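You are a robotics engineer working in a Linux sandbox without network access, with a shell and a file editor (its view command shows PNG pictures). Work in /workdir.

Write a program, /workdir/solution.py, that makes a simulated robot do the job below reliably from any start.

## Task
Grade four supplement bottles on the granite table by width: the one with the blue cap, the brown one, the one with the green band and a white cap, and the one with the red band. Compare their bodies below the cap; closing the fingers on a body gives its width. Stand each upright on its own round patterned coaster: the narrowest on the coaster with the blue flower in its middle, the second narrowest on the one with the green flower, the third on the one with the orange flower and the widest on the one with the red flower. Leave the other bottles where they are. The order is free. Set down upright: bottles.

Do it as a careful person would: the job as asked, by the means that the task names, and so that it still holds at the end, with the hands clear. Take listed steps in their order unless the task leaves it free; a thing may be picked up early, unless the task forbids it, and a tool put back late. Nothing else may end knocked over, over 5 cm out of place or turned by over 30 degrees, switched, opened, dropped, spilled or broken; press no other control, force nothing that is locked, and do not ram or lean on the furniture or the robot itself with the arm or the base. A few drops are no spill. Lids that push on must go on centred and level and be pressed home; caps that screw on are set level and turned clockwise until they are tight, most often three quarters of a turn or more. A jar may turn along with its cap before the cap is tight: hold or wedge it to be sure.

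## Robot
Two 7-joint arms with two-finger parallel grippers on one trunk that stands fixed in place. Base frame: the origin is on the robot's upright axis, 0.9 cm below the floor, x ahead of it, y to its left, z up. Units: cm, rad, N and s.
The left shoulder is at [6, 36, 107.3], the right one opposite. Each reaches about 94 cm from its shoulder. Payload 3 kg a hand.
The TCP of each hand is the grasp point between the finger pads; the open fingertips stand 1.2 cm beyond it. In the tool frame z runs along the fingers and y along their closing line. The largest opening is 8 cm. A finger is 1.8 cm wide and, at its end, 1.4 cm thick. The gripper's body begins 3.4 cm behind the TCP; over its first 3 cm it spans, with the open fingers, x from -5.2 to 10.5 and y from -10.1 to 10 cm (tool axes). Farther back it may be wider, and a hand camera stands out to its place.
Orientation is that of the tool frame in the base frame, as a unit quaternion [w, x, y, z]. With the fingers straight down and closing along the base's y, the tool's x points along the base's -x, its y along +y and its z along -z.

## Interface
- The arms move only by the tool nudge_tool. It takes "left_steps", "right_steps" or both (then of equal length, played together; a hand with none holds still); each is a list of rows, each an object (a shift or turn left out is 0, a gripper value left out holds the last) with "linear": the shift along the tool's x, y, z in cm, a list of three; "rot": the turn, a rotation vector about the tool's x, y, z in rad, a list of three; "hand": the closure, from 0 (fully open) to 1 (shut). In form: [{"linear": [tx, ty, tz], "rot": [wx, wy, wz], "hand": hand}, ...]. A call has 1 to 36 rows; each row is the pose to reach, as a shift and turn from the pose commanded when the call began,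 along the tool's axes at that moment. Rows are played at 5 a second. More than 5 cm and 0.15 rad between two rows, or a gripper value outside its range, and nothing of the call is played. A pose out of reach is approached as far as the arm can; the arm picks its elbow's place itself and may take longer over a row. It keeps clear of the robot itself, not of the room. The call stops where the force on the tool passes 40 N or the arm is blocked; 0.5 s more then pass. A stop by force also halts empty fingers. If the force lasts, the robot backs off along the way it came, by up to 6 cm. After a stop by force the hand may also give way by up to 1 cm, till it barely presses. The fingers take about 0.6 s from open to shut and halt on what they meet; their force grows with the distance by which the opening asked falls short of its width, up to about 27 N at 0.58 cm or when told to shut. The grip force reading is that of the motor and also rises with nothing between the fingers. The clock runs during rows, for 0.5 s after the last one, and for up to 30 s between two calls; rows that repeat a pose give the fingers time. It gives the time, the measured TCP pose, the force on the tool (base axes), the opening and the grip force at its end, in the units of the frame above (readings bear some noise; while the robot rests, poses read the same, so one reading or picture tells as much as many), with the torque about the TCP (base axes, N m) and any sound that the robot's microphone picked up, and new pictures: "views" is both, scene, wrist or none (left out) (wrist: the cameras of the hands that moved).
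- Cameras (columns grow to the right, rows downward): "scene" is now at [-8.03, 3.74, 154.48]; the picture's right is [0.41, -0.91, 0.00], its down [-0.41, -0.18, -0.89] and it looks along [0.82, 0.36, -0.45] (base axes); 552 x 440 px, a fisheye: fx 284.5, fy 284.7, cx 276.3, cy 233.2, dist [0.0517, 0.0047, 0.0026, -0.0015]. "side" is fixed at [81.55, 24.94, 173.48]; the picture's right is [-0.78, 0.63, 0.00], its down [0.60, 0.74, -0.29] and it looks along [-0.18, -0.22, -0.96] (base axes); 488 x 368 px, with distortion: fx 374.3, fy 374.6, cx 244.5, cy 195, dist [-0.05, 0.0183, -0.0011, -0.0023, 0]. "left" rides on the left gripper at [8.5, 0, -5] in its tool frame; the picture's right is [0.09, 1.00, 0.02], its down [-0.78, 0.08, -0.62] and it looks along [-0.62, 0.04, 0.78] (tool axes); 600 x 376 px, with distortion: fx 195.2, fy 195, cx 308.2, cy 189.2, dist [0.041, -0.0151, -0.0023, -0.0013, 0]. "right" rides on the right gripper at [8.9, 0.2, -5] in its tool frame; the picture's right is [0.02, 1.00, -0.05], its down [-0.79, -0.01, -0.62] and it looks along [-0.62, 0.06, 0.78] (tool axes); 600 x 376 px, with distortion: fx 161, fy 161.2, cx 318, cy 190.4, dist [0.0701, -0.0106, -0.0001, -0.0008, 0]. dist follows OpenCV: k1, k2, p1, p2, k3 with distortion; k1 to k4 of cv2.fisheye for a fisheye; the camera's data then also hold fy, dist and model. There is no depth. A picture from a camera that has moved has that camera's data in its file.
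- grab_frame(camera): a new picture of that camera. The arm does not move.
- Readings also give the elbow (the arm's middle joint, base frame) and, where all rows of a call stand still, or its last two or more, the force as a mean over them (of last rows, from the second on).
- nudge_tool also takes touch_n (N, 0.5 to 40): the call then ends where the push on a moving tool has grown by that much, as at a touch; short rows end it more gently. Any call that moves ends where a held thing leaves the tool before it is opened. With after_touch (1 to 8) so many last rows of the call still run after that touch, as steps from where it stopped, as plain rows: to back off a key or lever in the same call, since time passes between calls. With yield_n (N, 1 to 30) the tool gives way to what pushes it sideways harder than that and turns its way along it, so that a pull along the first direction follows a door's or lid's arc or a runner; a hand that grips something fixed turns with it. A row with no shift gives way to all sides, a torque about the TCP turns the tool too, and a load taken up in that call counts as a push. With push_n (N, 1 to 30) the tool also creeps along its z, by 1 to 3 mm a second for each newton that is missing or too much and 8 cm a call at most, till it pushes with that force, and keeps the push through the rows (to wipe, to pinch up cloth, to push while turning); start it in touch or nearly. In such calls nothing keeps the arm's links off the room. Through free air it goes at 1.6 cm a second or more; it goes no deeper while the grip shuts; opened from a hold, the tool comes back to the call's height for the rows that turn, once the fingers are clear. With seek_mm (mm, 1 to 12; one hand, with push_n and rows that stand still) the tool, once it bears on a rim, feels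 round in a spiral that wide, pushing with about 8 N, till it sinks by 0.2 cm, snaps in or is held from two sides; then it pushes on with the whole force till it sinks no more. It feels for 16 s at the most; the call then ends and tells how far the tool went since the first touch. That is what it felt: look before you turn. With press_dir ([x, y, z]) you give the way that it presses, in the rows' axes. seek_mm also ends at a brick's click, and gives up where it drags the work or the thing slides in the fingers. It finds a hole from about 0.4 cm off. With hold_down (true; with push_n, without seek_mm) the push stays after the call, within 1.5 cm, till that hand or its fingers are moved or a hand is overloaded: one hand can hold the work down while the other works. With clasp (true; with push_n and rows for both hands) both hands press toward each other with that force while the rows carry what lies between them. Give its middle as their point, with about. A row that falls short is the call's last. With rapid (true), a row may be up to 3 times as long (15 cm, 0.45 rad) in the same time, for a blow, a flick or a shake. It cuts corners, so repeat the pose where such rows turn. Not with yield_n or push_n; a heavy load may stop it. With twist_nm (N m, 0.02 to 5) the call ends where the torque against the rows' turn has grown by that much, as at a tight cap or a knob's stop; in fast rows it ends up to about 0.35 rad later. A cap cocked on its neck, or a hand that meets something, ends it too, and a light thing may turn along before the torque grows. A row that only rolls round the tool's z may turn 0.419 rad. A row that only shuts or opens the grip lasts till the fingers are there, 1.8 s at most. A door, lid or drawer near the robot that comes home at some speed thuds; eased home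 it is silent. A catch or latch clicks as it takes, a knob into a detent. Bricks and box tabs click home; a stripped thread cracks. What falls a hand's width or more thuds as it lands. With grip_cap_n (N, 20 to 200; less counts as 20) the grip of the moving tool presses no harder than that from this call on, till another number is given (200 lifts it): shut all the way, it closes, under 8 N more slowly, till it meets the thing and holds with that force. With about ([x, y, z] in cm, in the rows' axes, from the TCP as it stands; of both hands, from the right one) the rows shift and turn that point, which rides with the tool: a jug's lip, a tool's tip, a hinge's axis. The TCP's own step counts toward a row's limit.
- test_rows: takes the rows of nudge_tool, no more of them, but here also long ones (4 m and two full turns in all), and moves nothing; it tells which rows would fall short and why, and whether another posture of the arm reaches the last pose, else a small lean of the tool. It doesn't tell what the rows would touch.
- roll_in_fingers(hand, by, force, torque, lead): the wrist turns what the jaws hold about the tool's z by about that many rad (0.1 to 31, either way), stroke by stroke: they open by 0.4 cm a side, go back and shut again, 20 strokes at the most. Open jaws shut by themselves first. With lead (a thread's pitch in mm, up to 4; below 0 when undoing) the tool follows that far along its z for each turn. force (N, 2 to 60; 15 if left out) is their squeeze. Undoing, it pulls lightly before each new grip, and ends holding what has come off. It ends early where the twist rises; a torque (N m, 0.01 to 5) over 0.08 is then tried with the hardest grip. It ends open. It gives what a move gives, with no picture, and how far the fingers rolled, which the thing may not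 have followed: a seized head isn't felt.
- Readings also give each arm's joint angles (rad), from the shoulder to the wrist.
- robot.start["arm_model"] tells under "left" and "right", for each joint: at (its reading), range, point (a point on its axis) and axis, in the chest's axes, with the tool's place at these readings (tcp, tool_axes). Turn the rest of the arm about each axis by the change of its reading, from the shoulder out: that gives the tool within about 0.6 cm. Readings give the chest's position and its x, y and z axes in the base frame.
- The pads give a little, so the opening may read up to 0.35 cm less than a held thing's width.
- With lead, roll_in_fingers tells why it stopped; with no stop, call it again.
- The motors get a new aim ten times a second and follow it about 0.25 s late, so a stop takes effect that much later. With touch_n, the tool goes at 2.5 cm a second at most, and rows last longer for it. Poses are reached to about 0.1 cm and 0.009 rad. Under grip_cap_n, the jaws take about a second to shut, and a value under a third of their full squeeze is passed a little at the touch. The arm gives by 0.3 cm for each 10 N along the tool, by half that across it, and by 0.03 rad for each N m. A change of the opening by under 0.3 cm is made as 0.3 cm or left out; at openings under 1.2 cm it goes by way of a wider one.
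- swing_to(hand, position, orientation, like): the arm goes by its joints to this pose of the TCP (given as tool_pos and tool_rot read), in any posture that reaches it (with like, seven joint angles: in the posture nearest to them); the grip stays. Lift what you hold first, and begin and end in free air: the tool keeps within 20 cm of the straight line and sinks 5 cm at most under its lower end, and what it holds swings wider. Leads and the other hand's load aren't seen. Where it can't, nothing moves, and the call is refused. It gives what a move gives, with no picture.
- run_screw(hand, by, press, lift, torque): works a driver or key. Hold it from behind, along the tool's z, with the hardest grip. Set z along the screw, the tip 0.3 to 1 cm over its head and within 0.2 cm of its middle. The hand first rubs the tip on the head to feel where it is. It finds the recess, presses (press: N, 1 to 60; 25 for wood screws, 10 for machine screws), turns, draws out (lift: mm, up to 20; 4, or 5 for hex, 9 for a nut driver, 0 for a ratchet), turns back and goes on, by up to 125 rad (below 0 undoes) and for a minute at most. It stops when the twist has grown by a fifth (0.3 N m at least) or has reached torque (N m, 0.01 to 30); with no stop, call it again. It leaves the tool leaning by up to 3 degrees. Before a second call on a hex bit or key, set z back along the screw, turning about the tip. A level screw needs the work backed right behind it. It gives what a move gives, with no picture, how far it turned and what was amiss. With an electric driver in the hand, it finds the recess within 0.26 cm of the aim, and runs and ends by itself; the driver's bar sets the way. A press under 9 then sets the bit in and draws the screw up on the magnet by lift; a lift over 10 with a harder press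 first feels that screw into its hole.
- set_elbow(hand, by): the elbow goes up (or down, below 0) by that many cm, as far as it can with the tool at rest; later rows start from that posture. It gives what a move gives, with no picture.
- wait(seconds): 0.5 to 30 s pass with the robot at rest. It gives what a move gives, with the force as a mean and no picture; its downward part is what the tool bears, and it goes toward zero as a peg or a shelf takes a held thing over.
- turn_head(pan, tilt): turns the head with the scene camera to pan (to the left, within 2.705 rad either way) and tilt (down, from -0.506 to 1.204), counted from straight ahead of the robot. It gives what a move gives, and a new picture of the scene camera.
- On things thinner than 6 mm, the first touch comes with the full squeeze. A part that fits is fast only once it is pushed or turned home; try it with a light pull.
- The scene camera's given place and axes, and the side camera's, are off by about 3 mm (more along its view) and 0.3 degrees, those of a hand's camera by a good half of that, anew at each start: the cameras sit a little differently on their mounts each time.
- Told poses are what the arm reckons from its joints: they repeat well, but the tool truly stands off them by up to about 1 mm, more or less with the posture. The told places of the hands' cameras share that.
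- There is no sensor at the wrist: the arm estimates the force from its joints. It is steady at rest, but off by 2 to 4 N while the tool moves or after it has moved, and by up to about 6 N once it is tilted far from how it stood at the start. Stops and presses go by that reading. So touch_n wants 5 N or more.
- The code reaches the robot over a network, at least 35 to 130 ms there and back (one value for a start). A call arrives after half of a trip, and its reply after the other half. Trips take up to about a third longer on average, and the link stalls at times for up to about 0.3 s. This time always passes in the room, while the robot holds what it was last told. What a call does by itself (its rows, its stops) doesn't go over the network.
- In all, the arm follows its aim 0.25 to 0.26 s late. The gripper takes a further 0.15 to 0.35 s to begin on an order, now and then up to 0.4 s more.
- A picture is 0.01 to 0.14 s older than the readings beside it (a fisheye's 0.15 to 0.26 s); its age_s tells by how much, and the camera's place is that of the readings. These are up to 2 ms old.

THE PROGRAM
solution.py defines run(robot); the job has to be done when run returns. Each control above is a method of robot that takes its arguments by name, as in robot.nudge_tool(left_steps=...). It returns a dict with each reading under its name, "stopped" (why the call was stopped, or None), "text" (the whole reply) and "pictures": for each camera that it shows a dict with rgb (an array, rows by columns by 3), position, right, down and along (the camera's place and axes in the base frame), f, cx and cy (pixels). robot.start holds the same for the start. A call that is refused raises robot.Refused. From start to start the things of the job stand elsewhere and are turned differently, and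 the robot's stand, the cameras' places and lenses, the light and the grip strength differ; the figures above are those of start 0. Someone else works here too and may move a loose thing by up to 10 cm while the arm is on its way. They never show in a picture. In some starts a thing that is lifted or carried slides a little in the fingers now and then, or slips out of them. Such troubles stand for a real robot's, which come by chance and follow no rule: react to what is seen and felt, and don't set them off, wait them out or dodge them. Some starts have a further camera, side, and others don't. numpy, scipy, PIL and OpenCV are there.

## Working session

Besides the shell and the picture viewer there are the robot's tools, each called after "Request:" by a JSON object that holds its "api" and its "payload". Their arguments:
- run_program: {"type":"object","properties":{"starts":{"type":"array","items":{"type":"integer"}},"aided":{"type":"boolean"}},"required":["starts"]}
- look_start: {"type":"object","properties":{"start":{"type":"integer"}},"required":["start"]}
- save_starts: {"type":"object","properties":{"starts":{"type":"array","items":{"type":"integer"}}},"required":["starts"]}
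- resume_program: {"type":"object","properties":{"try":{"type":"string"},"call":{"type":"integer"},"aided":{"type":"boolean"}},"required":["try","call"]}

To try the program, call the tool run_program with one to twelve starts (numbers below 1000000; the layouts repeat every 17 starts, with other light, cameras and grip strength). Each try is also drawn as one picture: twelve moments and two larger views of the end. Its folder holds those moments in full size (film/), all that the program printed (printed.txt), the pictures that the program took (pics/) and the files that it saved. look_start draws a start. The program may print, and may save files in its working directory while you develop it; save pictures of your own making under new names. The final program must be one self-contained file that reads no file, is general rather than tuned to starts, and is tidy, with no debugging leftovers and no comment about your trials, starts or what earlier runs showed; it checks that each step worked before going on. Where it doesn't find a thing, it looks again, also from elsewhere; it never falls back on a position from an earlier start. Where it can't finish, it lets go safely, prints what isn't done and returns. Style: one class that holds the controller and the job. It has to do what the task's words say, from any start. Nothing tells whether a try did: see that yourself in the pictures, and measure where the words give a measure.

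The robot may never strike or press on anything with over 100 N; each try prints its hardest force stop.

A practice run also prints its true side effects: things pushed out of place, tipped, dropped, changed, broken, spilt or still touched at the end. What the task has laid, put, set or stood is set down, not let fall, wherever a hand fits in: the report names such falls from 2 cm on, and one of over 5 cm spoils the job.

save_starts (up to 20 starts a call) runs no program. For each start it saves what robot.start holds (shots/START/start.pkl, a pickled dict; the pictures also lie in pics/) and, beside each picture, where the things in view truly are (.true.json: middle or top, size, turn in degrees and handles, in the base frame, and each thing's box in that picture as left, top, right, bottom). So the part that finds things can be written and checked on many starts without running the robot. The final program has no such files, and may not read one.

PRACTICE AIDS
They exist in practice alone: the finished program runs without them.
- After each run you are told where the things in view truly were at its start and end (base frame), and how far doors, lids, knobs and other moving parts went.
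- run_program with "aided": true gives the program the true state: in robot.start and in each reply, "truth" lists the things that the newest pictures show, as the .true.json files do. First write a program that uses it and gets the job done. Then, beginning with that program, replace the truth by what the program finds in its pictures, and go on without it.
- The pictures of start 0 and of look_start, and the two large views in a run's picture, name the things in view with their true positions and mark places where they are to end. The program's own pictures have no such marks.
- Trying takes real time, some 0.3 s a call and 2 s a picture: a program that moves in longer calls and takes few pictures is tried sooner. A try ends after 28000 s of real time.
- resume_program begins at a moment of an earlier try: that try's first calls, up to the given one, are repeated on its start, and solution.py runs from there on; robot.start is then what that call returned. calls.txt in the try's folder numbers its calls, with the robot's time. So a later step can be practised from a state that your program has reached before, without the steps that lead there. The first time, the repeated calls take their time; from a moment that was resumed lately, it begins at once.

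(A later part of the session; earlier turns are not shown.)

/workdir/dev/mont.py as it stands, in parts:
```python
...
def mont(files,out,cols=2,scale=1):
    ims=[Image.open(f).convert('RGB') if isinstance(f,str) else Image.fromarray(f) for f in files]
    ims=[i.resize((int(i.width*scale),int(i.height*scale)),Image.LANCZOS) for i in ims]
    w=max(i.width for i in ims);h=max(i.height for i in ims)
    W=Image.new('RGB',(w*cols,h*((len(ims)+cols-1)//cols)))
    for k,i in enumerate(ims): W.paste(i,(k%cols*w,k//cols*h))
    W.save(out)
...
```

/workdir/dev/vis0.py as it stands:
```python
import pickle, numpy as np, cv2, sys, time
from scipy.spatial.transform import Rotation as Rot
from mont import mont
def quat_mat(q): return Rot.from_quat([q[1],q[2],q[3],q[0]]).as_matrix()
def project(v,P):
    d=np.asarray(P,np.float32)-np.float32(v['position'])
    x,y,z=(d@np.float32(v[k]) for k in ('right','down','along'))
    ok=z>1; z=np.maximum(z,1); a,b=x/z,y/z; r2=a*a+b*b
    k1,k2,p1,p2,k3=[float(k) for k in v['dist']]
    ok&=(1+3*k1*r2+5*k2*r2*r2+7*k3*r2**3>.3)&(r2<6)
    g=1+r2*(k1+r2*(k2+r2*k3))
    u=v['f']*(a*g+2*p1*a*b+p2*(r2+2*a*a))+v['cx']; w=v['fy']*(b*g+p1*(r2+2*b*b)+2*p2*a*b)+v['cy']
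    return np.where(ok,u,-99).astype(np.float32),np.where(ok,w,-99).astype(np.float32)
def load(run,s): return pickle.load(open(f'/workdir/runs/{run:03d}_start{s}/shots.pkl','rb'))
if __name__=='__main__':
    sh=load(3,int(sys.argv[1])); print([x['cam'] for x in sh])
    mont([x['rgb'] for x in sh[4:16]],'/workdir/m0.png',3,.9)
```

Request:
{"api": "run_program", "payload": {"starts": [9,10,11,12,13,14,15,16,19,21], "aided": true}}

```text
start 9: the program ran to its end; ended at 203 s after 118 calls; force stops 0; side effects: none; picture: runs/006_start9/film.png
truly, at the start (base frame, cm): biotin bottle middle [77.6, 5.6, 79.8], turned 176.0 degrees; tile coaster middle [67.2, 23.1, 76.5], turned 32.0 degrees; fish oil bottle middle [65.8, 9.8, 80.5], turned 175.0 degrees; tile coaster middle [81.7, 22.1, 76.5], turned 162.0 degrees; magnesium bottle middle [62.4, -7.4, 80.5], turned -172.0 degrees; tile coaster middle [74.9, -26.2, 76.5], turned -132.0 degrees; zinc bottle middle [75.6, -11.7, 81.7], turned -6.0 degrees; tile coaster middle [85.3, -20.4, 76.5], turned 56.0 degrees; laminated placemat middle [77.8, 39.6, 76.0], turned -94.0 degrees; paper napkin middle [80.2, 38.8, 76.2], its own corners [[86.5, 49.1, 76.2], [70.0, 45.1, 76.2], [74.0, 28.5, 76.2], [90.5, 32.6, 76.2]], 100% lying open; lozenge box middle [91.7, 13.4, 77.9], turned 174.0 degrees; calcium bottle middle [98.3, 25.9, 82.0], turned -148.0 degrees; vitamin c bottle middle [98.8, 7.5, 82.0], turned 141.0 degrees
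truly, at the end (base frame, cm): biotin bottle middle [67.3, 23.1, 80.9], turned -174.0 degrees; tile coaster middle [67.2, 23.1, 76.5], turned 32.0 degrees; fish oil bottle middle [81.8, 22.0, 81.6], turned -175.0 degrees; tile coaster middle [81.7, 22.1, 76.5], turned 162.0 degrees; magnesium bottle middle [74.9, -26.2, 81.5], turned 168.0 degrees; tile coaster middle [74.9, -26.2, 76.5], turned -132.0 degrees; zinc bottle middle [85.4, -20.4, 82.4], turned -16.0 degrees; tile coaster middle [85.3, -20.4, 76.5], turned 56.0 degrees; laminated placemat middle [89.7, -21.4, 76.0], turned 8.0 degrees; lozenge box middle [91.7, 13.4, 77.9], turned 174.0 degrees; laminated placemat middle [77.8, 39.6, 76.0], turned -94.0 degrees; paper napkin middle [80.2, 38.8, 76.2], its own corners [[86.5, 49.1, 76.2], [70.0, 45.1, 76.2], [74.0, 28.5, 76.2], [90.5, 32.6, 76.2]], 100% lying open; vitamin c bottle middle [98.8, 7.5, 82.0], turned 141.0 degrees; calcium bottle middle [98.3, 25.9, 82.0], turned -148.0 degrees
width red band left 0.0 3.01 True [-0.02 -0.04  0.03] 0.1
width blue cap right 0.0 4.99 True [-0.07  0.05 -0.05] 0.1
width brown right 0.0 4.41 True [ 0.11 -0.02 -0.1 ] 0.1
width green band right 0.0 4.61 True [-0.04 -0.03 -0.06] 0.1
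carry red band left 0.0 final True cost 0.2 h 3.0 room 3.5 [0 0] 0.2
  down [0.03 0.03 0.06] [-0.5, -0.1, 0.8] True
carry brown left 0.0 final True cost 0.2 h 3.0 room 2.7 [0 0] 0.2
  down [ 0.09 -0.1  -0.1 ] [0.6, -1.0, 2.1] True
carry blue cap right 0.2 final True cost 0.3 h 3.0 room 8.1 [0 0] -0.2
  down [ 0.09 -0.03  0.05] [0.7, 0.0, 1.0] True
carry green band right 0.0 final True cost 0.2 h 3.0 room 3.7 [ 0 -4] -0.3
SLID [([0.1, -0.0, 1.5], 0, 4.48), ([-0.0, -0.0, 1.6], 0, 4.48), ([0.0, -0.0, 1.6], 0, 4.48), ([0.0, -0.1, 1.6], 0, 4.48), ([-0.0, -0.1, 2.2], 0, 4.46), ([0.0, -0.0, 2.2], 0, 4.46)]
  down [ 0.07 -0.03  0.61] [1.1, -0.3, 1.1] True
real 304

start 10: the program ran to its end; ended at 198 s after 116 calls; force stops 0; side effects: none; picture: runs/006_start10/film.png
truly, at the start (base frame, cm): biotin bottle middle [59.8, -1.8, 79.9], turned -134.0 degrees; tile coaster middle [67.2, 21.9, 76.6], turned -166.0 degrees; fish oil bottle middle [83.3, -1.1, 80.7], turned 96.0 degrees; tile coaster middle [78.2, 19.0, 76.6], turned 71.0 degrees; magnesium bottle middle [65.4, 8.3, 80.6], turned 147.0 degrees; tile coaster middle [69.0, -24.2, 76.6], turned -142.0 degrees; zinc bottle middle [74.6, -14.6, 81.9], turned 152.0 degrees; tile coaster middle [79.8, -21.9, 76.6], turned 170.0 degrees; laminated placemat middle [74.6, 38.3, 76.1], turned -94.0 degrees; paper napkin middle [77.0, 37.6, 76.3], its own corners [[83.2, 47.9, 76.3], [66.7, 43.7, 76.3], [70.9, 27.2, 76.3], [87.4, 31.4, 76.3]], 100% lying open; calcium bottle middle [94.2, 21.7, 82.2], turned -174.0 degrees; lozenge box middle [87.1, 9.7, 78.2], turned -178.0 degrees
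truly, at the end (base frame, cm): biotin bottle middle [67.3, 21.8, 81.0], turned -113.0 degrees; tile coaster middle [67.2, 21.9, 76.6], turned -166.0 degrees; fish oil bottle middle [78.2, 19.0, 81.7], turned 106.0 degrees; tile coaster middle [78.3, 19.0, 76.6], turned 71.0 degrees; magnesium bottle middle [69.1, -24.2, 81.7], turned 101.0 degrees; tile coaster middle [69.0, -24.2, 76.6], turned -142.0 degrees; zinc bottle middle [79.8, -21.9, 82.6], turned 141.0 degrees; tile coaster middle [79.8, -21.9, 76.6], turned 170.0 degrees; laminated placemat middle [84.8, -23.3, 76.1], turned -7.0 degrees; lozenge box middle [87.1, 9.7, 78.2], turned -178.0 degrees; laminated placemat middle [74.6, 38.3, 76.1], turned -94.0 degrees; paper napkin middle [77.0, 37.6, 76.3], its own corners [[83.2, 47.9, 76.3], [66.7, 43.7, 76.3], [70.9, 27.2, 76.3], [87.4, 31.4, 76.3]], 100% lying open; calcium bottle middle [94.2, 21.7, 82.2], turned -174.0 degrees; vitamin c bottle middle [96.2, 11.0, 82.2], turned -157.0 degrees
width blue cap right 0.0 5.0 True [ 0.07 -0.08 -0.07] 0.1
width green band right 0.0 4.56 True [-0.04 -0.02 -0.04] 0.1
width red band right 0.0 3.0 True [ 0.02 -0.02  0.04] 0.1
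width brown right 0.4 4.36 True [-0.02  0.06 -0.04] 0.3
carry blue cap right 0.0 final True cost 0.1 h 3.0 room 8.0 [0 0] -0.2
  down [-0.01 -0.01 -0.1 ] [0.2, 0.6, 1.5] True
carry green band right 0.0 final True cost 0.3 h 5 room 2.7 [0 0] -0.9
  down [ 0.01  0.   -0.02] [-0.7, -0.1, 0.4] True
carry red band left 0.0 final True cost 0.2 h 3.0 room 7.1 [0 0] 0.3
  down [ 0.01 -0.05 -0.05] [-1.4, 0.8, 1.1] True
carry brown left 0.4 final True cost 0.9 h 3.0 room 3.4 [4 4] 0.2
  down [ 0.04  0.01 -0.07] [-1.5, -0.9, 0.6] True
real 296

start 11: the program ran to its end; ended at 296 s after 168 calls; force stops 0; side effects: coaster was pushed out of place; picture: runs/006_start11/film.png
truly, at the start (base frame, cm): biotin bottle middle [66.3, 14.8, 80.6], turned -152.0 degrees; tile coaster middle [66.7, 30.4, 77.4], turned 135.0 degrees; fish oil bottle middle [62.3, -1.7, 81.4], turned 88.0 degrees; tile coaster middle [78.4, 30.4, 77.4], turned -172.0 degrees; magnesium bottle middle [75.5, 8.1, 81.3], turned -24.0 degrees; tile coaster middle [72.1, -15.0, 77.4], turned -88.0 degrees; zinc bottle middle [83.1, -1.0, 82.6], turned -111.0 degrees; tile coaster middle [83.5, -12.8, 77.4], turned -160.0 degrees
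truly, at the end (base frame, cm): biotin bottle middle [66.8, 30.4, 81.7], turned -142.0 degrees; tile coaster middle [66.7, 30.4, 77.4], turned 135.0 degrees; fish oil bottle middle [82.0, 37.8, 82.5], turned 119.0 degrees; tile coaster middle [81.9, 37.9, 77.4], turned -170.0 degrees; magnesium bottle middle [72.1, -14.9, 82.4], turned -69.0 degrees; tile coaster middle [72.1, -15.0, 77.3], turned -88.0 degrees; zinc bottle middle [83.5, -12.7, 83.3], turned -121.0 degrees; tile coaster middle [83.5, -12.8, 77.3], turned -160.0 degrees; lozenge box middle [88.0, 19.9, 81.2], turned -169.0 degrees; laminated placemat middle [88.8, -13.3, 76.8], turned 2.0 degrees; vitamin c bottle middle [97.4, 22.3, 82.9], turned -164.0 degrees; calcium bottle middle [94.4, 31.1, 82.9], turned 167.0 degrees
width brown left 0.0 4.4 True [0.03 0.06 0.01] 0.1
width red band left 0.0 3.03 True [-0.02 -0.03  0.05] 0.1
MOVED 34 hover:green band magnesium bottle [75.5, 8.1, 81.3] [81.0, 7.0, 81.3] 0 [75.51, 8.12, 91.64] [58.03, -54.89, 104.82] 62.6
width green band left -0.2 4.59 True [ 0.    0.01 -0.07] 0.5
width blue cap right -0.4 4.96 True [ 0.04 -0.03 -0.09] 0.5
carry red band left 0.0 final True cost 0.2 h 3.0 room 4.8 [0 0] 0.2
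SLID [([0.0, 0.0, 0.9], 0, 2.96), ([0.1, -0.0, 0.8], 0, 3.07), ([0.1, -0.0, 0.8], 0, 2.96), ([0.0, 0.0, 1.1], 0, 2.96), ([0.1, -0.1, 1.1], 0, 2.96), ([-0.0, -0.0, 1.1], 0, 2.96)]
  down [0.01 0.   0.22] [-1.1, -0.5, 3.0] True
carry brown left 0.0 final True cost 0.3 h 3.0 room 3.8 [0 0] 0.5
MOVED 90 carry:brown ('coaster', 1) [78.4, 30.4, 77.4] [81.1, 36.2, 77.4] 0 [78.37, 30.41, 86.05] [58.0, -55.01, 104.76] 169.7
SLID [([0.0, 0.0, 1.6], 0, 4.33), ([0.1, 0.1, 3.6], 0, 3.63), ([0.0, 0.2, 3.6], 1, 3.55), ([0.1, 0.2, 3.6], 1, 3.55), ([0.1, 0.2, 3.6], 1, 3.55), ([0.1, 0.2, 3.6], 1, 3.55)]
  down [-0.02  0.    2.  ] [0.2, 0.9, 2.0] True
MOVED 92 open:brown fish oil bottle [78.4, 30.6, 82.4] [78.2, 29.7, 82.0] 12 [78.31, 30.42, 86.01] [58.02, -55.0, 104.75] 172.8
carry brown left 0.0 final True cost 0.3 h 3.0 room 5.0 [0 0] 0.2
MOVED 103 carry:brown ('coaster', 1) [81.2, 36.4, 77.4] [81.9, 37.7, 77.4] 0 [81.08, 36.05, 86.05] [58.0, -55.03, 104.75] 189.8
SLID [([-0.1, 0.2, 2.0], 12, 4.37), ([-0.1, 0.2, 2.0], 12, 4.37), ([-0.0, 0.2, 2.0], 12, 4.37), ([0.4, 0.3, 3.5], 3, 3.63), ([0.4, 0.3, 3.5], 3, 3.63), ([0.3, 0.2, 3.5], 3, 3.63)]
  down [ 0.01 -0.07  1.98] [-0.6, -0.8, 2.5] True
carry brown left 0.0 final True cost 0.2 h 3.0 room 4.3 [0 0] 0.0
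  down [ 0.1  -0.02 -0.04] [0.1, 0.5, 3.0] True
carry blue cap right -0.4 final True cost 1.0 h 3.0 room 3.2 [0 0] -0.2
  down [ 0.06 -0.08 -0.02] [-0.2, 0.2, 0.7] True
carry green band left 0.2 final True cost 0.7 h 3.0 room 2.8 [0 0] -0.9
  down [-0.01 -0.03 -0.04] [-1.4, -1.6, 2.5] True
real 460

start 12: the program ran to its end; ended at 242 s after 142 calls; force stops 0; side effects: none; picture: runs/006_start12/film.png
truly, at the start (base frame, cm): biotin bottle middle [73.1, 7.1, 80.6], turned -171.0 degrees; tile coaster middle [65.0, 29.1, 77.3], turned 133.0 degrees; fish oil bottle middle [61.2, -7.7, 81.3], turned 160.0 degrees; tile coaster middle [76.9, 30.1, 77.3], turned 68.0 degrees; magnesium bottle middle [64.8, 11.7, 81.2], turned 167.0 degrees; tile coaster middle [72.4, -13.8, 77.3], turned 72.0 degrees; zinc bottle middle [70.5, -5.5, 82.5], turned -132.0 degrees; tile coaster middle [86.4, -12.8, 77.3], turned -91.0 degrees; laminated placemat middle [72.4, 46.9, 76.7], turned -89.0 degrees; paper napkin middle [74.9, 46.4, 77.0], its own corners [[80.1, 57.2, 77.0], [64.0, 51.6, 77.0], [69.7, 35.5, 77.0], [85.7, 41.2, 77.0]], 100% lying open; lozenge box middle [85.5, 19.6, 81.0], turned -151.0 degrees
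truly, at the end (base frame, cm): biotin bottle middle [65.0, 29.1, 81.6], turned -151.0 degrees; tile coaster middle [65.0, 29.1, 77.3], turned 133.0 degrees; fish oil bottle middle [76.8, 30.2, 82.4], turned -170.0 degrees; tile coaster middle [76.9, 30.1, 77.3], turned 68.0 degrees; magnesium bottle middle [72.4, -13.8, 82.3], turned 143.0 degrees; tile coaster middle [72.4, -13.8, 77.3], turned 72.0 degrees; zinc bottle middle [86.3, -12.9, 83.2], turned -142.0 degrees; tile coaster middle [86.4, -12.8, 77.3], turned -91.0 degrees; lozenge box middle [85.5, 19.6, 81.0], turned -151.0 degrees; laminated placemat middle [89.2, -13.3, 76.7], turned -1.0 degrees; vitamin c bottle middle [97.9, 22.2, 82.8], turned -151.0 degrees; calcium bottle middle [95.0, 32.2, 82.8], turned -180.0 degrees; laminated placemat middle [72.4, 46.9, 76.7], turned -89.0 degrees; paper napkin middle [74.9, 46.4, 77.0], its own corners [[80.1, 57.2, 77.0], [64.1, 51.6, 77.0], [69.7, 35.5, 77.0], [85.7, 41.2, 77.0]], 100% lying open
width red band left 0.0 3.02 True [ 0.02 -0.06 -0.01] 0.3
width blue cap right 0.0 4.97 True [-0.06 -0.03 -0.03] 0.1
MOVED 36 survey magnesium bottle [64.3, 11.9, 81.3] [57.2, 14.5, 81.2] 0 [58.05, 54.98, 104.79] [64.87, 11.56, 102.5] 62.6
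width green band left 0.0 4.61 True [ 0.04  0.02 -0.01] 0.1
width brown right 0.0 4.39 True [-0.01  0.04 -0.1 ] 0.2
carry blue cap right 0.2 final True cost 0.6 h 3.0 room 4.7 [0 0] -0.2
  down [ 0.04 -0.03 -0.03] [-0.6, 1.9, 1.2] True
carry red band left 0.0 final True cost 0.2 h 3.0 room 3.0 [0 0] 0.3
  down [ 0.11 -0.01  0.06] [0.1, 0.5, 2.1] True
carry brown left 0.0 final True cost 0.2 h 3.0 room 4.3 [0 0] 0.5
  down [0.04 0.05 0.15] [0.4, -0.2, 2.8] True
carry green band right 0.0 final True cost 0.2 h 3.0 room 3.7 [4 0] -0.5
  down [-0.03 -0.01  0.03] [0.3, -0.3, 1.4] True
real 374

start 13: the program ran to its end; ended at 201 s after 118 calls; force stops 0; side effects: none; picture: runs/006_start13/film.png
truly, at the start (base frame, cm): biotin bottle middle [62.8, 15.2, 80.9], turned 178.0 degrees; tile coaster middle [65.4, 28.7, 77.7], turned -84.0 degrees; fish oil bottle middle [75.3, 15.6, 81.7], turned 177.0 degrees; tile coaster middle [79.1, 29.7, 77.7], turned 152.0 degrees; magnesium bottle middle [63.6, 3.1, 81.6], turned 166.0 degrees; tile coaster middle [76.1, -11.5, 77.7], turned -161.0 degrees; zinc bottle middle [81.7, 3.5, 82.9], turned 118.0 degrees; tile coaster middle [89.2, -10.5, 77.7], turned 70.0 degrees; laminated placemat middle [72.4, 47.7, 77.1], turned -87.0 degrees; paper napkin middle [74.9, 47.2, 77.3], its own corners [[79.8, 58.2, 77.3], [63.9, 52.1, 77.3], [70.0, 36.2, 77.3], [85.9, 42.4, 77.3]], 100% lying open; calcium bottle middle [92.9, 31.6, 83.2], turned -172.0 degrees; lozenge box middle [89.5, 19.1, 79.2], turned -157.0 degrees; toy duck middle [92.8, 43.2, 80.1], turned -161.0 degrees
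truly, at the end (base frame, cm): biotin bottle middle [65.4, 28.7, 82.0], turned 178.0 degrees; tile coaster middle [65.4, 28.7, 77.7], turned -84.0 degrees; fish oil bottle middle [79.3, 29.7, 82.8], turned -173.0 degrees; tile coaster middle [79.1, 29.7, 77.7], turned 152.0 degrees; magnesium bottle middle [76.2, -11.5, 82.7], turned 146.0 degrees; tile coaster middle [76.1, -11.5, 77.7], turned -161.0 degrees; zinc bottle middle [89.2, -10.6, 83.6], turned 108.0 degrees; tile coaster middle [89.2, -10.4, 77.7], turned 70.0 degrees; lozenge box middle [89.5, 19.1, 79.2], turned -157.0 degrees; calcium bottle middle [92.9, 31.6, 83.2], turned -172.0 degrees; laminated placemat middle [92.2, -11.5, 77.1], turned -10.0 degrees; vitamin c bottle middle [98.9, 22.5, 83.2], turned -153.0 degrees; laminated placemat middle [72.4, 47.7, 77.1], turned -87.0 degrees; paper napkin middle [74.9, 47.2, 77.3], its own corners [[79.8, 58.2, 77.3], [63.9, 52.1, 77.3], [70.0, 36.2, 77.3], [85.9, 42.4, 77.3]], 100% lying open
width green band left 0.0 4.56 True [-0.03 -0.03  0.04] 0.1
width brown left 0.0 4.42 True [-0.06 -0.07  0.03] 0.1
width blue cap left 0.2 4.96 True [-0.   -0.02 -0.01] 0.2
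width red band right 0.0 3.03 True [ 0.05  0.07 -0.03] 0.1
carry brown left 0.0 final True cost 0.3 h 3.0 room 4.6 [0 0] 0.2
  down [ 0.1  -0.02  0.06] [0.9, 0.1, -0.6] True
carry red band left 0.0 final True cost 0.3 h 3.0 room 4.1 [0 0] 0.0
  down [ 0.06 -0.03  0.03] [0.5, 0.1, -0.2] True
carry blue cap right 0.4 final True cost 0.7 h 3.0 room 10.3 [0 0] -0.2
  down [ 0.05 -0.   -0.09] [1.1, 0.0, 0.4] True
carry green band right 0.0 final True cost 0.2 h 3.0 room 3.7 [0 0] -0.3
  down [ 0.05  0.03 -0.08] [-1.1, 0.1, 0.9] True
real 291

start 14: the program ran to its end; ended at 248 s after 143 calls; force stops 0; side effects: none; picture: runs/006_start14/film.png
truly, at the start (base frame, cm): biotin bottle middle [60.9, 5.0, 80.8], turned -167.0 degrees; tile coaster middle [67.7, 30.5, 77.5], turned -137.0 degrees; fish oil bottle middle [64.9, 17.4, 81.5], turned 177.0 degrees; tile coaster middle [78.8, 31.3, 77.5], turned 156.0 degrees; magnesium bottle middle [75.6, 13.5, 81.5], turned 172.0 degrees; tile coaster middle [73.4, -13.3, 77.5], turned -41.0 degrees; zinc bottle middle [76.5, -1.0, 82.7], turned 71.0 degrees; tile coaster middle [84.5, -9.5, 77.5], turned -137.0 degrees; laminated placemat middle [89.4, -10.6, 77.0], turned 7.0 degrees; laminated placemat middle [75.9, 48.7, 77.0], turned -92.0 degrees; paper napkin middle [78.3, 48.0, 77.2], its own corners [[84.2, 58.5, 77.2], [67.8, 53.9, 77.2], [72.4, 37.5, 77.2], [88.8, 42.1, 77.2]], 100% lying open; lozenge box middle [89.8, 18.7, 79.1], turned -166.0 degrees; calcium bottle middle [97.5, 32.9, 83.0], turned -167.0 degrees
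truly, at the end (base frame, cm): biotin bottle middle [67.8, 30.6, 81.8], turned -147.0 degrees; tile coaster middle [67.7, 30.5, 77.5], turned -137.0 degrees; fish oil bottle middle [78.8, 31.3, 82.6], turned -173.0 degrees; tile coaster middle [78.8, 31.3, 77.5], turned 156.0 degrees; magnesium bottle middle [73.4, -13.4, 82.5], turned 147.0 degrees; tile coaster middle [73.4, -13.4, 77.5], turned -41.0 degrees; zinc bottle middle [84.5, -9.5, 83.4], turned 61.0 degrees; tile coaster middle [84.5, -9.5, 77.5], turned -137.0 degrees; lozenge box middle [89.8, 18.7, 79.1], turned -166.0 degrees; laminated placemat middle [89.4, -10.6, 77.0], turned 7.0 degrees; vitamin c bottle middle [98.2, 20.1, 83.0], turned -171.0 degrees
width brown left 0.0 4.38 True [0.02 0.   0.05] 0.1
MOVED 29 down:green band magnesium bottle [75.6, 13.5, 81.5] [84.4, 7.1, 81.5] 0 [75.64, 13.48, 83.01] [58.07, -55.01, 104.76] 47.1
width green band left 0.4 4.53 True [-0.02 -0.01 -0.  ] 0.4
width blue cap right 0.0 4.98 True [-0.02  0.04 -0.04] 0.1
width red band right 0.0 3.0 True [ 0.    0.05 -0.02] 0.1
carry red band left 0.0 final True cost 0.2 h 5 room 1.7 [ -8 -12] 0.3
  down [0.03 0.04 0.11] [0.1, 0.4, 0.0] True
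carry brown left 0.0 final True cost 0.2 h 3.0 room 3.7 [-4 -4] 0.2
  down [-0.02 -0.01  0.09] [0.6, -0.4, -0.1] True
carry blue cap right 0.2 final True cost 0.4 h 3.0 room 5.2 [0 0] -0.2
  down [ 0.04 -0.05 -0.05] [1.4, -0.3, 0.3] True
carry green band left 0.4 final True cost 0.7 h 3.0 room 2.9 [0 0] -0.3
  down [ 0.05 -0.09  0.1 ] [0.3, -1.5, -0.5] True
real 377

start 15: the program ran to its end; ended at 45 s after 42 calls; force stops 0; side effects: magnesium bottle tipped; picture: runs/006_start15/film.png
truly, at the start (base frame, cm): biotin bottle middle [61.6, 14.2, 79.5], turned 155.0 degrees; tile coaster middle [66.3, 28.8, 76.2], turned 127.0 degrees; fish oil bottle middle [59.9, 0.8, 80.3], turned 176.0 degrees; tile coaster middle [78.5, 26.2, 76.2], turned -156.0 degrees; magnesium bottle middle [75.0, 13.0, 80.2], turned -171.0 degrees; tile coaster middle [73.1, -14.7, 76.2], turned -101.0 degrees; zinc bottle middle [76.0, -3.9, 81.5], turned 140.0 degrees; tile coaster middle [83.6, -14.2, 76.2], turned 5.0 degrees; laminated placemat middle [75.4, 45.2, 75.7], turned -93.0 degrees; laminated placemat middle [88.5, -14.1, 75.7], turned -6.0 degrees; paper napkin middle [77.8, 44.4, 75.9], its own corners [[83.9, 54.8, 75.9], [67.4, 50.5, 75.9], [71.8, 34.0, 75.9], [88.2, 38.4, 75.9]], 100% lying open
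truly, at the end (base frame, cm): biotin bottle middle [61.6, 14.2, 79.5], turned 155.0 degrees; tile coaster middle [66.3, 28.8, 76.2], turned 127.0 degrees; fish oil bottle middle [59.9, 0.8, 80.3], turned 176.0 degrees; tile coaster middle [78.5, 26.2, 76.2], turned -156.0 degrees; magnesium bottle middle [84.3, 4.8, 77.9], turned -120.0 degrees; tile coaster middle [73.1, -14.7, 76.2], turned -101.0 degrees; zinc bottle middle [76.0, -3.9, 81.5], turned 140.0 degrees; tile coaster middle [83.6, -14.2, 76.2], turned 5.0 degrees; lozenge box middle [89.1, 14.0, 80.2], turned -155.0 degrees; laminated placemat middle [88.5, -14.1, 75.7], turned -6.0 degrees; vitamin c bottle middle [98.3, 19.2, 81.7], turned -143.0 degrees; laminated placemat middle [75.4, 45.2, 75.7], turned -93.0 degrees; paper napkin middle [77.8, 44.4, 75.9], its own corners [[83.9, 54.8, 75.9], [67.4, 50.5, 75.9], [71.8, 34.0, 75.9], [88.2, 38.4, 75.9]], 100% lying open
MOVED 22 hover:green band magnesium bottle [75.0, 13.0, 80.2] [81.3, 12.3, 80.6] 19 [74.94, 13.0, 90.59] [58.05, -55.0, 104.8] 28.5
MOVED 23 survey magnesium bottle [81.3, 12.3, 80.6] [84.3, 4.8, 77.9] 90 [74.91, 12.96, 101.41] [58.04, -55.0, 104.81] 30.6
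LYING
real 69

start 16: the program ran to its end; ended at 209 s after 119 calls; force stops 0; side effects: none; picture: runs/006_start16/film.png
truly, at the start (base frame, cm): biotin bottle middle [64.3, 7.5, 79.7], turned 38.0 degrees; tile coaster middle [67.2, 29.3, 76.4], turned 165.0 degrees; fish oil bottle middle [60.4, 2.0, 80.5], turned 40.0 degrees; tile coaster middle [82.5, 28.2, 76.4], turned -175.0 degrees; magnesium bottle middle [82.2, 9.2, 80.4], turned -179.0 degrees; tile coaster middle [71.9, -15.5, 76.4], turned -24.0 degrees; zinc bottle middle [70.8, -6.9, 81.7], turned 126.0 degrees; tile coaster middle [85.8, -14.2, 76.4], turned 33.0 degrees; laminated placemat middle [77.0, 45.8, 75.9], turned -92.0 degrees; laminated placemat middle [88.4, -14.4, 75.9], turned -2.0 degrees; paper napkin middle [79.4, 45.2, 76.1], its own corners [[85.2, 55.7, 76.1], [68.9, 50.9, 76.1], [73.7, 34.6, 76.1], [90.0, 39.4, 76.1]], 100% lying open; lozenge box middle [90.0, 22.1, 78.0], turned 146.0 degrees; calcium bottle middle [100.0, 27.5, 82.0], turned 169.0 degrees; toy duck middle [98.6, 39.3, 79.0], turned -159.0 degrees
truly, at the end (base frame, cm): biotin bottle middle [67.3, 29.3, 80.8], turned 79.0 degrees; tile coaster middle [67.2, 29.3, 76.4], turned 165.0 degrees; fish oil bottle middle [82.6, 28.2, 81.6], turned 70.0 degrees; tile coaster middle [82.5, 28.2, 76.4], turned -175.0 degrees; magnesium bottle middle [72.0, -15.4, 81.5], turned 162.0 degrees; tile coaster middle [71.9, -15.5, 76.4], turned -24.0 degrees; zinc bottle middle [85.9, -14.2, 82.4], turned 115.0 degrees; tile coaster middle [85.8, -14.2, 76.4], turned 33.0 degrees; lozenge box middle [90.0, 22.1, 78.0], turned 146.0 degrees; laminated placemat middle [88.4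, -14.4, 75.9], turned -2.0 degrees
width blue cap left 0.0 5.0 True [-0.02  0.04  0.01] 0.1
width green band left 0.2 4.56 True [-0.01 -0.06 -0.07] 0.2
width red band left -0.4 3.01 True [ 0.02 -0.03 -0.01] 0.5
width brown right 0.0 4.4 True [-0.01  0.   -0.07] 0.2
carry brown left 0.0 final True cost 0.4 h 3.0 room 1.6 [-12  12] 0.5
  down [ 0.1  -0.06 -0.01] [-0.1, 0.9, 1.0] True
carry red band left 0.0 final True cost 0.2 h 3.0 room 2.8 [0 0] 0.7
  down [ 0.07 -0.03 -0.08] [-0.1, 1.4, 1.0] True
carry blue cap right 0.2 final True cost 0.3 h 3.0 room 9.8 [0 0] -0.2
  down [ 0.06  0.03 -0.04] [-0.7, 0.1, 2.5] True
carry green band left 0.4 final True cost 0.6 h 3.0 room 5.6 [0 0] -0.3
  down [-0.02 -0.01 -0.  ] [-1.5, -1.5, 1.9] True
real 313

start 19: the program ran to its end; ended at 220 s after 117 calls; force stops 0; side effects: none; picture: runs/006_start19/film.png
truly, at the start (base frame, cm): biotin bottle middle [69.6, 19.4, 80.8], turned -56.0 degrees; tile coaster middle [66.2, 40.8, 77.6], turned 174.0 degrees; fish oil bottle middle [64.8, 11.3, 81.6], turned 156.0 degrees; tile coaster middle [78.6, 42.3, 77.6], turned 33.0 degrees; magnesium bottle middle [64.1, 24.5, 81.5], turned -121.0 degrees; tile coaster middle [73.1, 2.0, 77.6], turned -64.0 degrees; zinc bottle middle [76.4, 10.8, 82.8], turned -146.0 degrees; tile coaster middle [85.6, 1.0, 77.6], turned 125.0 degrees; laminated placemat middle [72.5, 59.3, 77.0], turned -88.0 degrees; paper napkin middle [75.0, 58.9, 77.2], its own corners [[79.9, 69.8, 77.2], [64.0, 63.9, 77.2], [70.0, 47.9, 77.2], [85.9, 53.9, 77.2]], 100% lying open; lozenge box middle [86.5, 31.2, 79.0], turned 144.0 degrees
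truly, at the end (base frame, cm): biotin bottle middle [66.2, 40.8, 81.9], turned -36.0 degrees; tile coaster middle [66.3, 40.8, 77.6], turned 174.0 degrees; fish oil bottle middle [78.6, 42.2, 82.7], turned 166.0 degrees; tile coaster middle [78.6, 42.3, 77.6], turned 33.0 degrees; magnesium bottle middle [73.2, 1.9, 82.6], turned -132.0 degrees; tile coaster middle [73.1, 2.0, 77.6], turned -64.0 degrees; zinc bottle middle [85.7, 1.0, 83.5], turned -146.0 degrees; tile coaster middle [85.6, 1.0, 77.6], turned 125.0 degrees; lozenge box middle [86.5, 31.2, 79.0], turned 144.0 degrees; laminated placemat middle [88.9, -0.6, 77.0], turned -11.0 degrees
width blue cap left 0.0 4.97 True [ 0.01  0.04 -0.05] 0.1
width green band left 0.0 4.62 True [-0.02  0.01 -0.04] 0.2
width red band left 0.2 3.01 True [-0.02 -0.09  0.05] 1.0
width brown right 0.0 4.41 True [ 0.02 -0.06  0.04] 0.2
carry brown left 0.0 final True cost 0.3 h 11 room 2.4 [0 0] 0.2
  down [ 0.04 -0.04  0.07] [-0.5, -0.9, -1.0] True
carry blue cap left 0.4 final True cost 0.7 h 3.0 room 6.8 [0 0] 0.0
  down [ 0.06 -0.02 -0.07] [-0.2, 0.2, -0.9] True
carry green band left 0.0 final True cost 0.4 h 3.0 room 3.4 [-8 -4] -0.2
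SLID [([-0.0, 0.1, 1.4], 1, 4.55), ([0.0, -0.0, 2.2], 0, 4.48), ([-0.0, 0.1, 2.1], 0, 4.48), ([0.0, -0.0, 2.2], 0, 4.48), ([-0.0, 0.0, 2.1], 0, 4.48), ([-0.1, -0.0, 2.2], 0, 4.48)]
  down [ 0.06 -0.05  0.63] [0.0, -0.5, -0.1] True
carry red band left 0.0 final True cost 0.2 h 3.0 room 3.5 [0 4] 0.3
  down [ 0.03 -0.01  0.01] [0.4, -1.0, -0.1] True
real 333

start 21: the program ran to its end; ended at 214 s after 117 calls; force stops 0; side effects: none; picture: runs/006_start21/film.png
truly, at the start (base frame, cm): biotin bottle middle [70.4, 24.0, 80.3], turned 127.0 degrees; tile coaster middle [66.1, 39.4, 77.1], turned -156.0 degrees; fish oil bottle middle [64.5, 14.3, 81.1], turned 7.0 degrees; tile coaster middle [77.6, 42.0, 77.1], turned 151.0 degrees; magnesium bottle middle [62.0, 22.5, 81.0], turned -89.0 degrees; tile coaster middle [75.9, 0.2, 77.1], turned -138.0 degrees; zinc bottle middle [92.9, 13.2, 82.3], turned -97.0 degrees; tile coaster middle [89.0, 3.4, 77.1], turned 51.0 degrees
truly, at the end (base frame, cm): biotin bottle middle [66.1, 39.4, 81.4], turned 137.0 degrees; tile coaster middle [66.1, 39.4, 77.1], turned -156.0 degrees; fish oil bottle middle [77.7, 42.0, 82.2], turned 27.0 degrees; tile coaster middle [77.6, 42.0, 77.1], turned 151.0 degrees; magnesium bottle middle [75.9, 0.2, 82.1], turned -99.0 degrees; tile coaster middle [75.9, 0.2, 77.1], turned -138.0 degrees; zinc bottle middle [88.9, 3.4, 83.0], turned -107.0 degrees; tile coaster middle [89.0, 3.4, 77.1], turned 51.0 degrees; lozenge box middle [86.9, 30.8, 79.2], turned -32.0 degrees; laminated placemat middle [92.2, 2.2, 76.5], turned 0.0 degrees; vitamin c bottle middle [97.2, 26.8, 82.6], turned -148.0 degrees
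width green band left 0.0 4.59 True [-0.03 -0.01  0.04] 0.3
width red band left 0.0 3.02 True [ 0.    0.03 -0.01] 0.4
width blue cap left 0.75 5.0 True [ 0.02 -0.05 -0.1 ] 0.9
width brown right 0.0 4.4 True [-0.02  0.03 -0.1 ] 0.2
carry green band left 0.0 final True cost 0.4 h 11 room 2.4 [4 4] -0.2
  down [ 0.03 -0.06 -0.01] [1.0, -1.9, 0.2] True
carry red band left 0.0 final True cost 0.2 h 3.0 room 5.1 [0 0] 0.2
  down [ 0.01 -0.03 -0.08] [0.5, -1.7, 0.9] True
carry brown left 0.0 final True cost 0.2 h 3.0 room 4.9 [0 0] 0.3
  down [ 0.03 -0.03  0.02] [-0.4, -1.8, 0.2] True
carry blue cap left 0.75 final True cost 1.4 h 3.0 room 3.7 [0 0] -0.2
  down [-0.   -0.03  0.01] [-0.4, 0.1, 0.9] True
real 315
```

```bash
cd /workdir/dev; python3 - <<'E'
from vis1 import *
ims=[]
for s,tags in ((15,['hover:green band']),(11,['hover:red band','open:brown']),(14,['down:green band']),(21,['hover:blue cap','down:blue cap']),(13,['hover:brown','open:red band']),(16,['hover:red band'])):
    sh=load(6,s)
    for t in tags: ims.append([v for v in sh if v['tag']==t][0]['rgb'])
sh=load(6,15); ims+=[sh[-7]['rgb']]
sh=load(6,11); c=[v for v in sh if v['tag']=='carry:brown']; ims+=[c[1]['rgb'],c[2]['rgb']]
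mont(ims,'/workdir/m0.png',3,.85)
E
```

```text
(no output)
```

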